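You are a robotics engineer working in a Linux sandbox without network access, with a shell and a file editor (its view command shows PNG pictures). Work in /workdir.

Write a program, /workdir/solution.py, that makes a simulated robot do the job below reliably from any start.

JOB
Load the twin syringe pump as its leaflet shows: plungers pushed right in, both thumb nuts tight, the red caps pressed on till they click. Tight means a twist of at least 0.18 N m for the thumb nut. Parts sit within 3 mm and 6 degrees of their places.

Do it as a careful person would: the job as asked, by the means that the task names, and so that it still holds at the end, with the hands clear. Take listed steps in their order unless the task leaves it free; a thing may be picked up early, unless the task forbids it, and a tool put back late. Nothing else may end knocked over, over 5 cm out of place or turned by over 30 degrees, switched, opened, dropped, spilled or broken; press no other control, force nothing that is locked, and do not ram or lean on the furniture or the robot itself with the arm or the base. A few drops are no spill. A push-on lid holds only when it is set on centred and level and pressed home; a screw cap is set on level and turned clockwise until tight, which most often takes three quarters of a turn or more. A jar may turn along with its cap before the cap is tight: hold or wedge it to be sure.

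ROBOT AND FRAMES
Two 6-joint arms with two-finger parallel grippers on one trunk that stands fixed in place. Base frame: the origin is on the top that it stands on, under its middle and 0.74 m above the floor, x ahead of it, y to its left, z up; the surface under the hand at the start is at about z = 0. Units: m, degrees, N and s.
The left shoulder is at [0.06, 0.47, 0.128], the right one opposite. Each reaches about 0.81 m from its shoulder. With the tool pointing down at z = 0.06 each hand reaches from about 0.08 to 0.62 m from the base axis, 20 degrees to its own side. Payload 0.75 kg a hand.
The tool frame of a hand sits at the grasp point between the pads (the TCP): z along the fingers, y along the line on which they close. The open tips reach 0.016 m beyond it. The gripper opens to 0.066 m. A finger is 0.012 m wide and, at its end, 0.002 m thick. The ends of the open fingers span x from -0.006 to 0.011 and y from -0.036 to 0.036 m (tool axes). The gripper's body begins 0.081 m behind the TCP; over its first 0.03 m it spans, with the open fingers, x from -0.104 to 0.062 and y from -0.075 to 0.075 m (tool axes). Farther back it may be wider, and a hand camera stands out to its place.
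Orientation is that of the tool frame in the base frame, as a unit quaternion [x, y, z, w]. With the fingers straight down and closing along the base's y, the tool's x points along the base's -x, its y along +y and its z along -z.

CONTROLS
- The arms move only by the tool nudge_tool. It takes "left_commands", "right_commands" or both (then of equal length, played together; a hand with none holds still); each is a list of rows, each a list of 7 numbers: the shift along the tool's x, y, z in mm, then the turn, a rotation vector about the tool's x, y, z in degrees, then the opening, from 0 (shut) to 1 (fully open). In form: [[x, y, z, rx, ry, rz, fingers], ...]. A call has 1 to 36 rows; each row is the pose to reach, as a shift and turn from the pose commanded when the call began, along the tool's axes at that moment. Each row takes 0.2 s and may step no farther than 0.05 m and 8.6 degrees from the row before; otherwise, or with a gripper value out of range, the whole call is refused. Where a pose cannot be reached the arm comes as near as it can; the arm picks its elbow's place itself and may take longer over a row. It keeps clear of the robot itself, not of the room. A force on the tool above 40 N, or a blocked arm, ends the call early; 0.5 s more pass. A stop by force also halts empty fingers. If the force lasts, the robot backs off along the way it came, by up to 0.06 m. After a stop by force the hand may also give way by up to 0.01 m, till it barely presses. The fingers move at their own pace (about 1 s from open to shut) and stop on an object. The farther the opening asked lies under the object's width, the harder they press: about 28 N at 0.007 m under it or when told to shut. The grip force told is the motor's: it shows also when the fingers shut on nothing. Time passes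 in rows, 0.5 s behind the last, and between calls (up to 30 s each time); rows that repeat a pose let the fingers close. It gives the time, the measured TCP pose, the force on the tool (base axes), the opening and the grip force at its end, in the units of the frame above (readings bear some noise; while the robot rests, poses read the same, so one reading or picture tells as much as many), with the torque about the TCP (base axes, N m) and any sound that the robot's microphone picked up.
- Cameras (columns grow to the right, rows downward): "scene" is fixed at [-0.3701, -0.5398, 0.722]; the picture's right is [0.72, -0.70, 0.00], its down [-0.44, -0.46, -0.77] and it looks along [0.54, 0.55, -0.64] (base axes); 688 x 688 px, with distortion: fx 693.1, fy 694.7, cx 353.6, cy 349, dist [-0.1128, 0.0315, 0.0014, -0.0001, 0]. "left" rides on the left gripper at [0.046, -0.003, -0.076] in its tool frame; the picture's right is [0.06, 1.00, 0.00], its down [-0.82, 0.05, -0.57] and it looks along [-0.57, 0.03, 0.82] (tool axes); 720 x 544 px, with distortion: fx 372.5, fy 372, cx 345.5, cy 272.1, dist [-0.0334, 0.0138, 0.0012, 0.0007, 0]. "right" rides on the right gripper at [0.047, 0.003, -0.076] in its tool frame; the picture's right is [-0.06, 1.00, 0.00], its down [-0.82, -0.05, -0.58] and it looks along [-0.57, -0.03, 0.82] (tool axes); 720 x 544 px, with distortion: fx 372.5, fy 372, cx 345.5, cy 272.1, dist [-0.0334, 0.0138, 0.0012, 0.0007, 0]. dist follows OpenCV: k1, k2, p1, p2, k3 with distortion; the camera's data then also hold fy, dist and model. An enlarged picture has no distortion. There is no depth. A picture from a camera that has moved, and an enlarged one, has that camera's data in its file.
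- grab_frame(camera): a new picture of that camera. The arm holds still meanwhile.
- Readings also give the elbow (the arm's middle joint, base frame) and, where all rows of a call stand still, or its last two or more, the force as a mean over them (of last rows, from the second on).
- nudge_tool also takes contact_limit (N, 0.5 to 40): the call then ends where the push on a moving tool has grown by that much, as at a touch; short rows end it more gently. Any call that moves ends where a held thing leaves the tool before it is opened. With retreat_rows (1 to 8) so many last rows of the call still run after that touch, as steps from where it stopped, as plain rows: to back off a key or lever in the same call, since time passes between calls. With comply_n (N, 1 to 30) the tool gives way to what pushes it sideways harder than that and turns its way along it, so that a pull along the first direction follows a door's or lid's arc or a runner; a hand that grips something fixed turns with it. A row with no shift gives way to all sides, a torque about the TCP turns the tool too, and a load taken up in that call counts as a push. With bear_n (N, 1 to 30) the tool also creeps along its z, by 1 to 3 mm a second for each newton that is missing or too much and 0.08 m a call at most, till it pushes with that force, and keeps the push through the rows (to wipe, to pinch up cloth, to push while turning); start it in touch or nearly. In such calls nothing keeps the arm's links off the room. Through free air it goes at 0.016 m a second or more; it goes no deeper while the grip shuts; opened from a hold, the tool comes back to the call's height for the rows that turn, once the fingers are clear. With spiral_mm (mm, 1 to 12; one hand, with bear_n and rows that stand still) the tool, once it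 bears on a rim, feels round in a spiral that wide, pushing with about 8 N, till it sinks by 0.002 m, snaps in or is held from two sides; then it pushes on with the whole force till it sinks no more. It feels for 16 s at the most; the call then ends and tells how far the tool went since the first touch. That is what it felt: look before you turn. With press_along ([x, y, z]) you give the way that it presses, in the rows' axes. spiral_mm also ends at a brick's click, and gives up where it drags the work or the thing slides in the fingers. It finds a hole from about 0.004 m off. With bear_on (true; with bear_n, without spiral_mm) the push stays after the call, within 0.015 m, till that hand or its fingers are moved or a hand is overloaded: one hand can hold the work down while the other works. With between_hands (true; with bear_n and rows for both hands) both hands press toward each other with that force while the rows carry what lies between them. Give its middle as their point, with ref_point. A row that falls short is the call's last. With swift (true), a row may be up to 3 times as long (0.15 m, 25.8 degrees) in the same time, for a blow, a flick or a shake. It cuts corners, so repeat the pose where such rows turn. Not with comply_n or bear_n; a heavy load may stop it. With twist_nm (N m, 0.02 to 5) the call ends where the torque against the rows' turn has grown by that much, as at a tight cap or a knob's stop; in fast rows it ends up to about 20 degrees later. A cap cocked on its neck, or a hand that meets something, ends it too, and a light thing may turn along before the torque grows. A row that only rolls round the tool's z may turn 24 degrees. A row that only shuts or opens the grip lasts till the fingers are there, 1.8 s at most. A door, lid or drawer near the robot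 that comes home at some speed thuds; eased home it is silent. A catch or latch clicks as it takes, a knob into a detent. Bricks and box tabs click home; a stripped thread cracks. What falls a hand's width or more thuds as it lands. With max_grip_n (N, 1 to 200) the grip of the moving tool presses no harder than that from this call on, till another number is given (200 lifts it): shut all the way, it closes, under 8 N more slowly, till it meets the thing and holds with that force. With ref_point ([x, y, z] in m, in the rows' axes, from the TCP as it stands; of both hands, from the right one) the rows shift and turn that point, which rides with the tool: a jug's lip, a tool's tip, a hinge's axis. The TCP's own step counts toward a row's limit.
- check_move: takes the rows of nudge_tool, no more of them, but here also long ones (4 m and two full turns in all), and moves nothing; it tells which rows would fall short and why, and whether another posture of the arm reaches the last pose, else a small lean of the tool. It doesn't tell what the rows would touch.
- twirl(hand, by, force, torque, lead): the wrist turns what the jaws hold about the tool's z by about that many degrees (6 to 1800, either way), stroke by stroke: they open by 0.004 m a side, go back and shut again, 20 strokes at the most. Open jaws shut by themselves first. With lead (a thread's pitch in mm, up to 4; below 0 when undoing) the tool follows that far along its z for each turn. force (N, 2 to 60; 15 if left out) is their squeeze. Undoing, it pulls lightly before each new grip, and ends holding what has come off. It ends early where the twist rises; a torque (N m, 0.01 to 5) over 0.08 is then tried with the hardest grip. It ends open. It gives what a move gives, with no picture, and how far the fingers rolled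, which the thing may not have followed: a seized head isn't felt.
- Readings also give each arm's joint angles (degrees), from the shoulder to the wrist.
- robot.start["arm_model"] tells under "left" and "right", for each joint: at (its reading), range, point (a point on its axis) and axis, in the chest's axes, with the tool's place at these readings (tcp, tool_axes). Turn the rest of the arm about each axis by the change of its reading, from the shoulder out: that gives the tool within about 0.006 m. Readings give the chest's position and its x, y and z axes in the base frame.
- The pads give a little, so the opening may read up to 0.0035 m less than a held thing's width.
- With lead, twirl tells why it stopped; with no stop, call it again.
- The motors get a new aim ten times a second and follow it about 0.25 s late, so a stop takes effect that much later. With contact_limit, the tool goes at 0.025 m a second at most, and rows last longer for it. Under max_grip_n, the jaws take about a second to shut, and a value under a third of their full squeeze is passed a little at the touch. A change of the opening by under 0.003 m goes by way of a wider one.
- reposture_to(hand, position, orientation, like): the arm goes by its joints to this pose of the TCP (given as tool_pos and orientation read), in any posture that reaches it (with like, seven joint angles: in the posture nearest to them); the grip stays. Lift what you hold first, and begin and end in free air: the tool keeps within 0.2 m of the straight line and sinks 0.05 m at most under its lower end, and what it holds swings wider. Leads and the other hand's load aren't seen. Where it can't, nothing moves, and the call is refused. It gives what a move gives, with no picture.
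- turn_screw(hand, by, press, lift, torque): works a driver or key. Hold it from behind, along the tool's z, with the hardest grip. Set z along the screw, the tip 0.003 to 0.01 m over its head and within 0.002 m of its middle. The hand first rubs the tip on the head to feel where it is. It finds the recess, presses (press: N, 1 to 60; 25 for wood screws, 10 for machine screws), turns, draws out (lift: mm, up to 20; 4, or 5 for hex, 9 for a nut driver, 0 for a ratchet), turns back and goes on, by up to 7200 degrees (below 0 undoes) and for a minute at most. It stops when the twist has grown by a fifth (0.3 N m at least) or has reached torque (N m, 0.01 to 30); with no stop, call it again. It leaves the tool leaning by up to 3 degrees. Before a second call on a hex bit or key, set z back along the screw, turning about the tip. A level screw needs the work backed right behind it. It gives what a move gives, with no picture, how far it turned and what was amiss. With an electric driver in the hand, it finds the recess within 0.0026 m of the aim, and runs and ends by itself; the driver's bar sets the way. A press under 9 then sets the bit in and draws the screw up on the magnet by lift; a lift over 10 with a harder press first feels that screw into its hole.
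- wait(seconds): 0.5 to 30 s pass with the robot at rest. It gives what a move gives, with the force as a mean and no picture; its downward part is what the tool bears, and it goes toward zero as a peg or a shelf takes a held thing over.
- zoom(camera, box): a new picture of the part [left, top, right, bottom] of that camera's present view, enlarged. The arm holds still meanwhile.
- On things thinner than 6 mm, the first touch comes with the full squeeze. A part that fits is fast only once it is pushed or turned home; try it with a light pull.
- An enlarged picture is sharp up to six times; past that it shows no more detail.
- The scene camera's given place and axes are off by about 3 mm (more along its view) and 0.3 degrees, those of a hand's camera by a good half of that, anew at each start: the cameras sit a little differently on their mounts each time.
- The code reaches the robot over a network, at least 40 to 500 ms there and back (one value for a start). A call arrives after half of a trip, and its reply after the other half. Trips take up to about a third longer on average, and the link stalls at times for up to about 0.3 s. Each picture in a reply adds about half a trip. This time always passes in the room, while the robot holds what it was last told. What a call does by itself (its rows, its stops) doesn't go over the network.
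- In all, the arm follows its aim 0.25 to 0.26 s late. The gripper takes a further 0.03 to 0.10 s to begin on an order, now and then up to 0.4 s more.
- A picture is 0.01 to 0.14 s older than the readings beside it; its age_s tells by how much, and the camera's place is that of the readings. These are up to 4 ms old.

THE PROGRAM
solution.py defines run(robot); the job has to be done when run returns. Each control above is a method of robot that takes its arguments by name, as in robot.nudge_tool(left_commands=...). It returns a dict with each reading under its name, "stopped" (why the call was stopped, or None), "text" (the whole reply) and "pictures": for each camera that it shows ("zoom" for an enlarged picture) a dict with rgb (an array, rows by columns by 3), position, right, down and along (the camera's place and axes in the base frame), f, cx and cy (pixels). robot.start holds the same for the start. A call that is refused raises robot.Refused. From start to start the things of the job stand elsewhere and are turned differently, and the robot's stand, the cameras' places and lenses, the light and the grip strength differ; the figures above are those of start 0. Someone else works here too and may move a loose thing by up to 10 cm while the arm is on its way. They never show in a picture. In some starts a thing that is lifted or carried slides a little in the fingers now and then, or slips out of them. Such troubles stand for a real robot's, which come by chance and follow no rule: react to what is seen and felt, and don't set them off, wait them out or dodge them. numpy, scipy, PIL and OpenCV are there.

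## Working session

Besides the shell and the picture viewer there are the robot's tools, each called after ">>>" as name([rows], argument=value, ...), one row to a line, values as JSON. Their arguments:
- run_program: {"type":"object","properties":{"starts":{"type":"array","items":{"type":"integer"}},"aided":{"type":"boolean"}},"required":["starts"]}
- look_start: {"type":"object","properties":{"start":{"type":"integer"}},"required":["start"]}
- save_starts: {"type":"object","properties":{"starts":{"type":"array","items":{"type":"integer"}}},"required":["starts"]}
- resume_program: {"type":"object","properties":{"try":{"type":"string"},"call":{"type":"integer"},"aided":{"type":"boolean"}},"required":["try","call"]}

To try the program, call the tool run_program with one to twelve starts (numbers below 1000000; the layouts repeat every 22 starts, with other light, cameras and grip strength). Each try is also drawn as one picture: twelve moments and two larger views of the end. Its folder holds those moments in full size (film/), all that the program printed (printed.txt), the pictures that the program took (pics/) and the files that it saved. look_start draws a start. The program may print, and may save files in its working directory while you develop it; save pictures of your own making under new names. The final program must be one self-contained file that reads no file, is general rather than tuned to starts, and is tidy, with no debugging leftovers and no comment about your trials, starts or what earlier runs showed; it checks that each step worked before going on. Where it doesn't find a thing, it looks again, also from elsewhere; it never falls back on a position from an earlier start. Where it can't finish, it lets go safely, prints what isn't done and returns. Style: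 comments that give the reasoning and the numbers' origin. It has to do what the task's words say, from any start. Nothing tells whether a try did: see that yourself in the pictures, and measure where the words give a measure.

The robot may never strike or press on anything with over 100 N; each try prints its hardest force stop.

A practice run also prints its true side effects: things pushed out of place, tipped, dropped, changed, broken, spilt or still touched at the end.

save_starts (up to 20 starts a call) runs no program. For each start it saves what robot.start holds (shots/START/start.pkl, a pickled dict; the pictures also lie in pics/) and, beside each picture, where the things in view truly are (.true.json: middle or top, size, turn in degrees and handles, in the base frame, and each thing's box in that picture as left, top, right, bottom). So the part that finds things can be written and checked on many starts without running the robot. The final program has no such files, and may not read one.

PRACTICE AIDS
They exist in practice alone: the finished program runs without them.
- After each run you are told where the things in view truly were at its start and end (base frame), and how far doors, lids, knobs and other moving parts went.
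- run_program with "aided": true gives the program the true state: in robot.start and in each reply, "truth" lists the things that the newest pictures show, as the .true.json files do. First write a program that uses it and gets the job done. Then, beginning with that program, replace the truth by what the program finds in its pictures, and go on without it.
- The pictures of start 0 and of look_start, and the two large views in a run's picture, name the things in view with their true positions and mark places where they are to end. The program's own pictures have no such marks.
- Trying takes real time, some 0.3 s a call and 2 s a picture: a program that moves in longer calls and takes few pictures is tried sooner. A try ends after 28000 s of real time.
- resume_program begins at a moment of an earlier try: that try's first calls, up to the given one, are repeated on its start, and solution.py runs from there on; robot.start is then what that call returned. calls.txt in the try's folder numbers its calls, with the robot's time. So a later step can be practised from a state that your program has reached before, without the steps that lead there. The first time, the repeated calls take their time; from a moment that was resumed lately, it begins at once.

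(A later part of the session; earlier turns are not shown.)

View /tmp/c1.png

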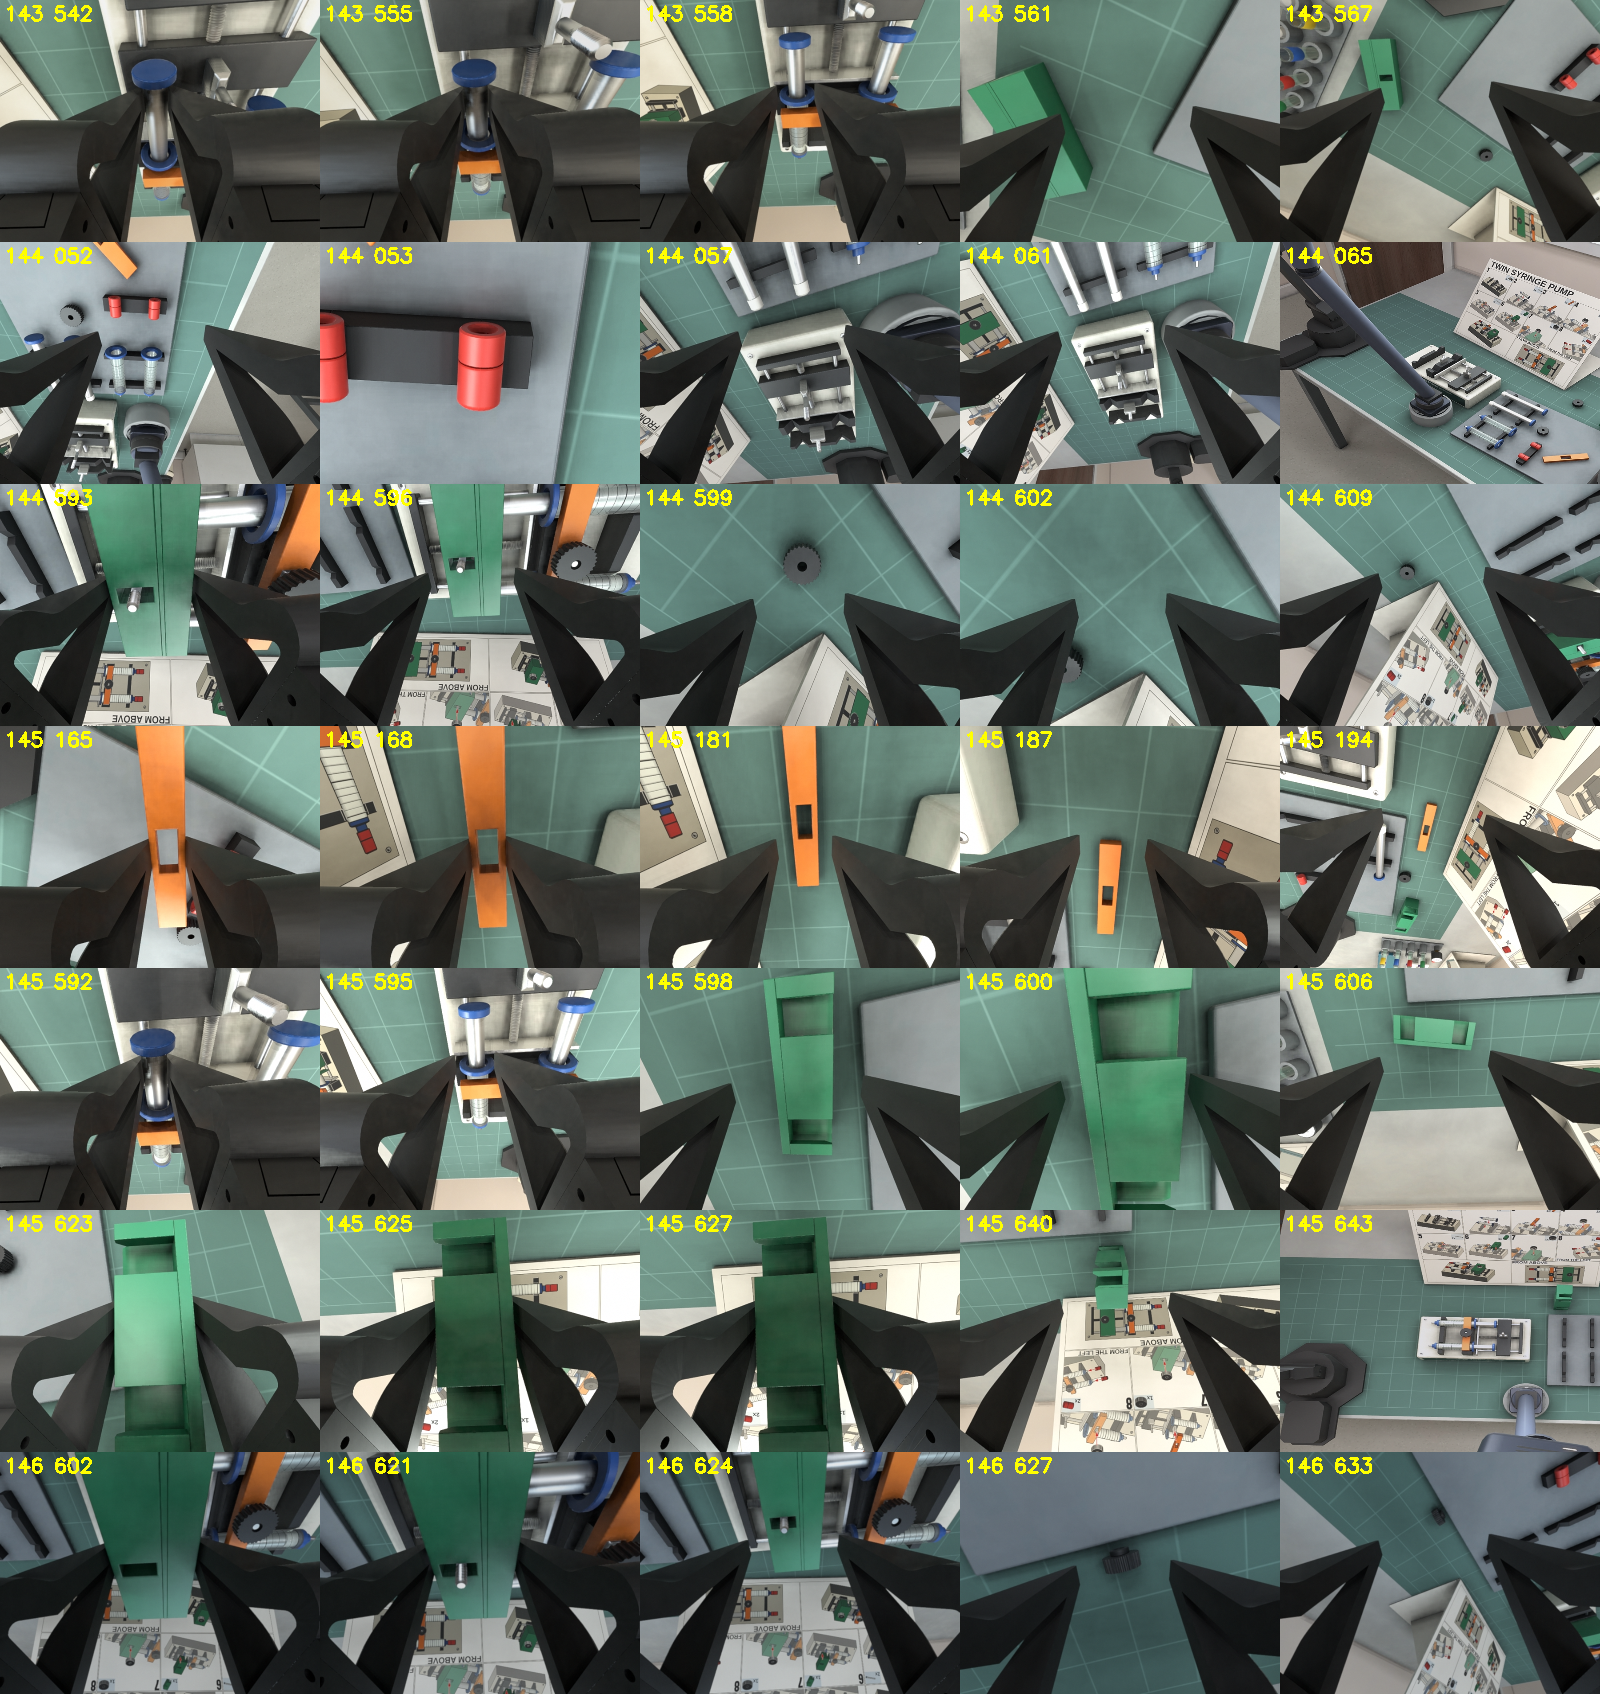

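View /tmp/c2.png

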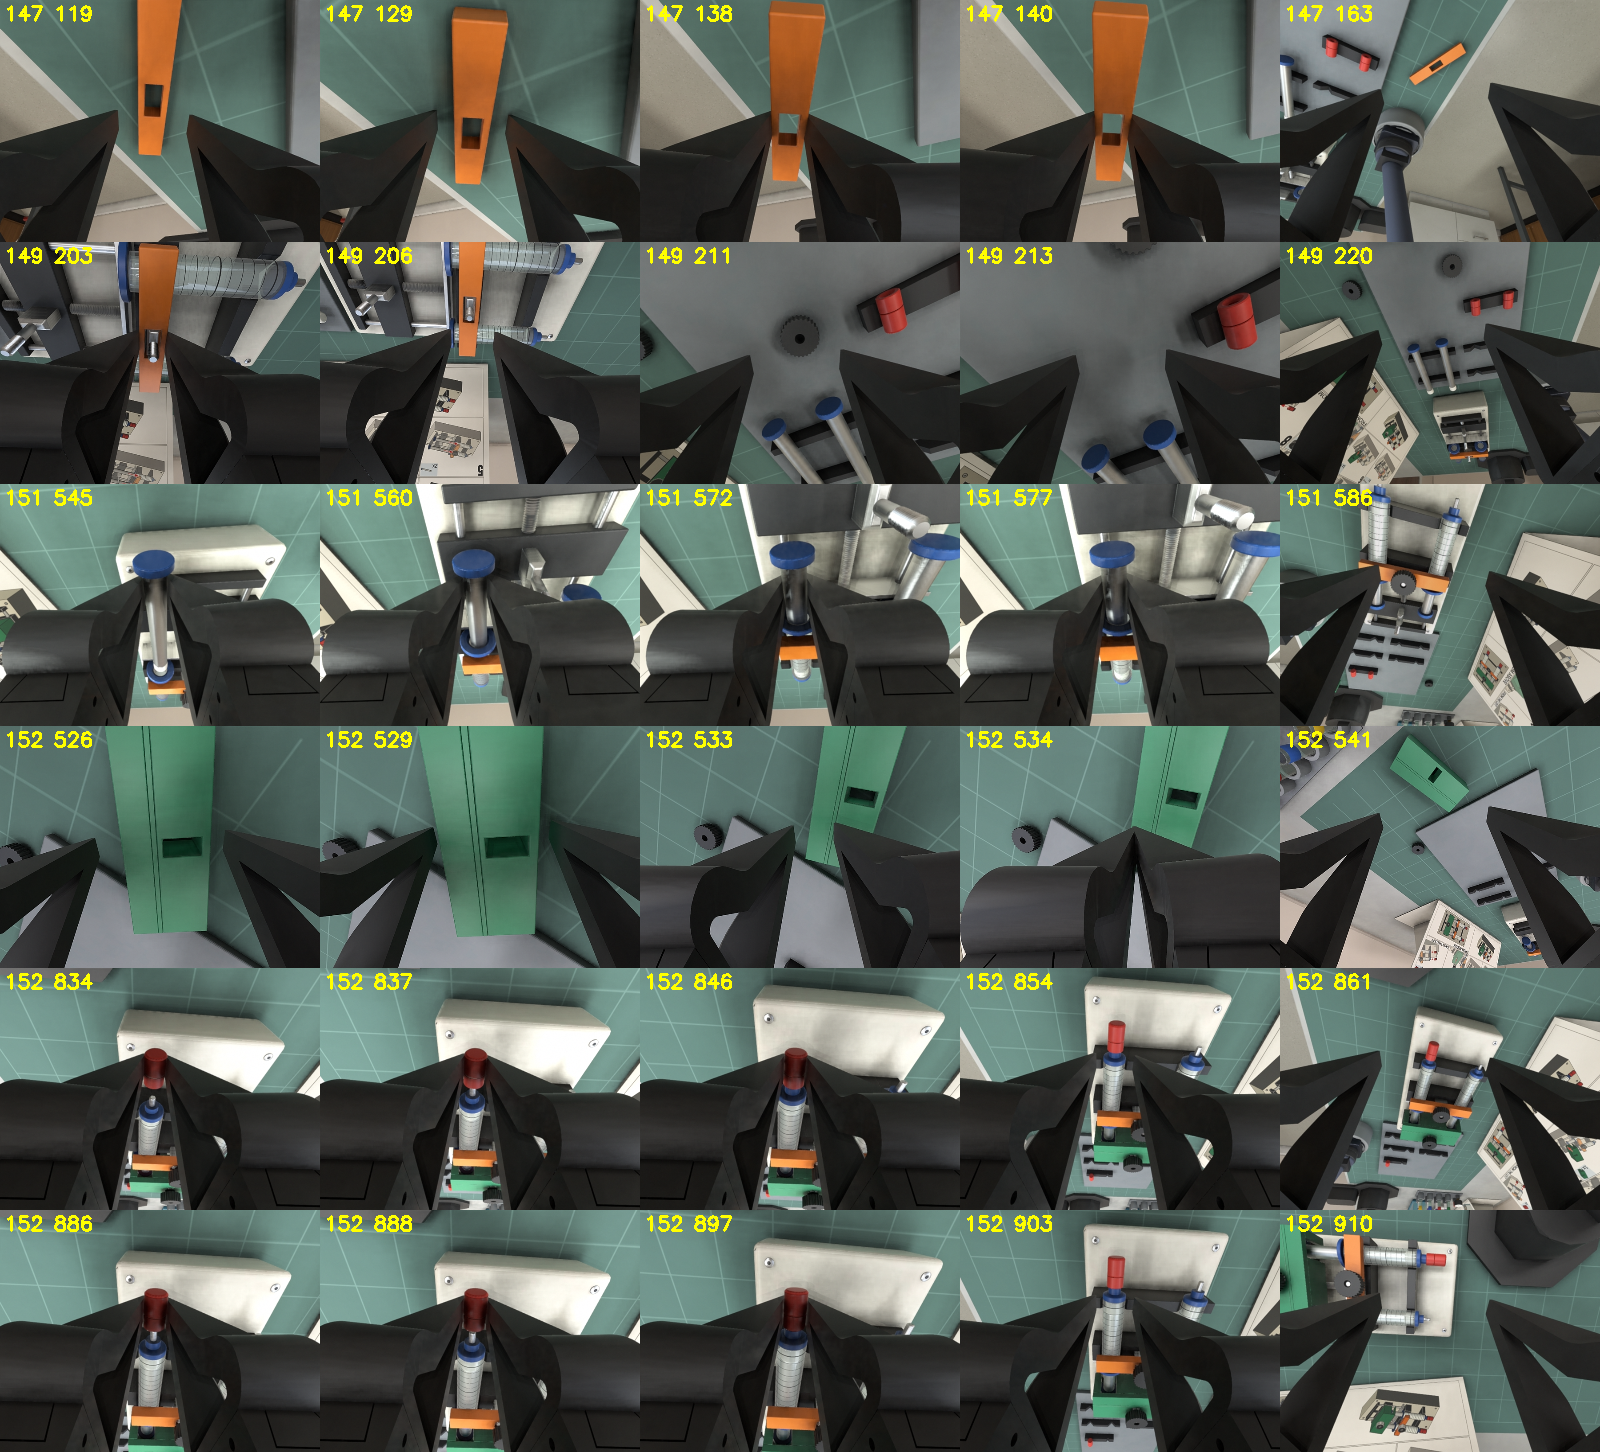

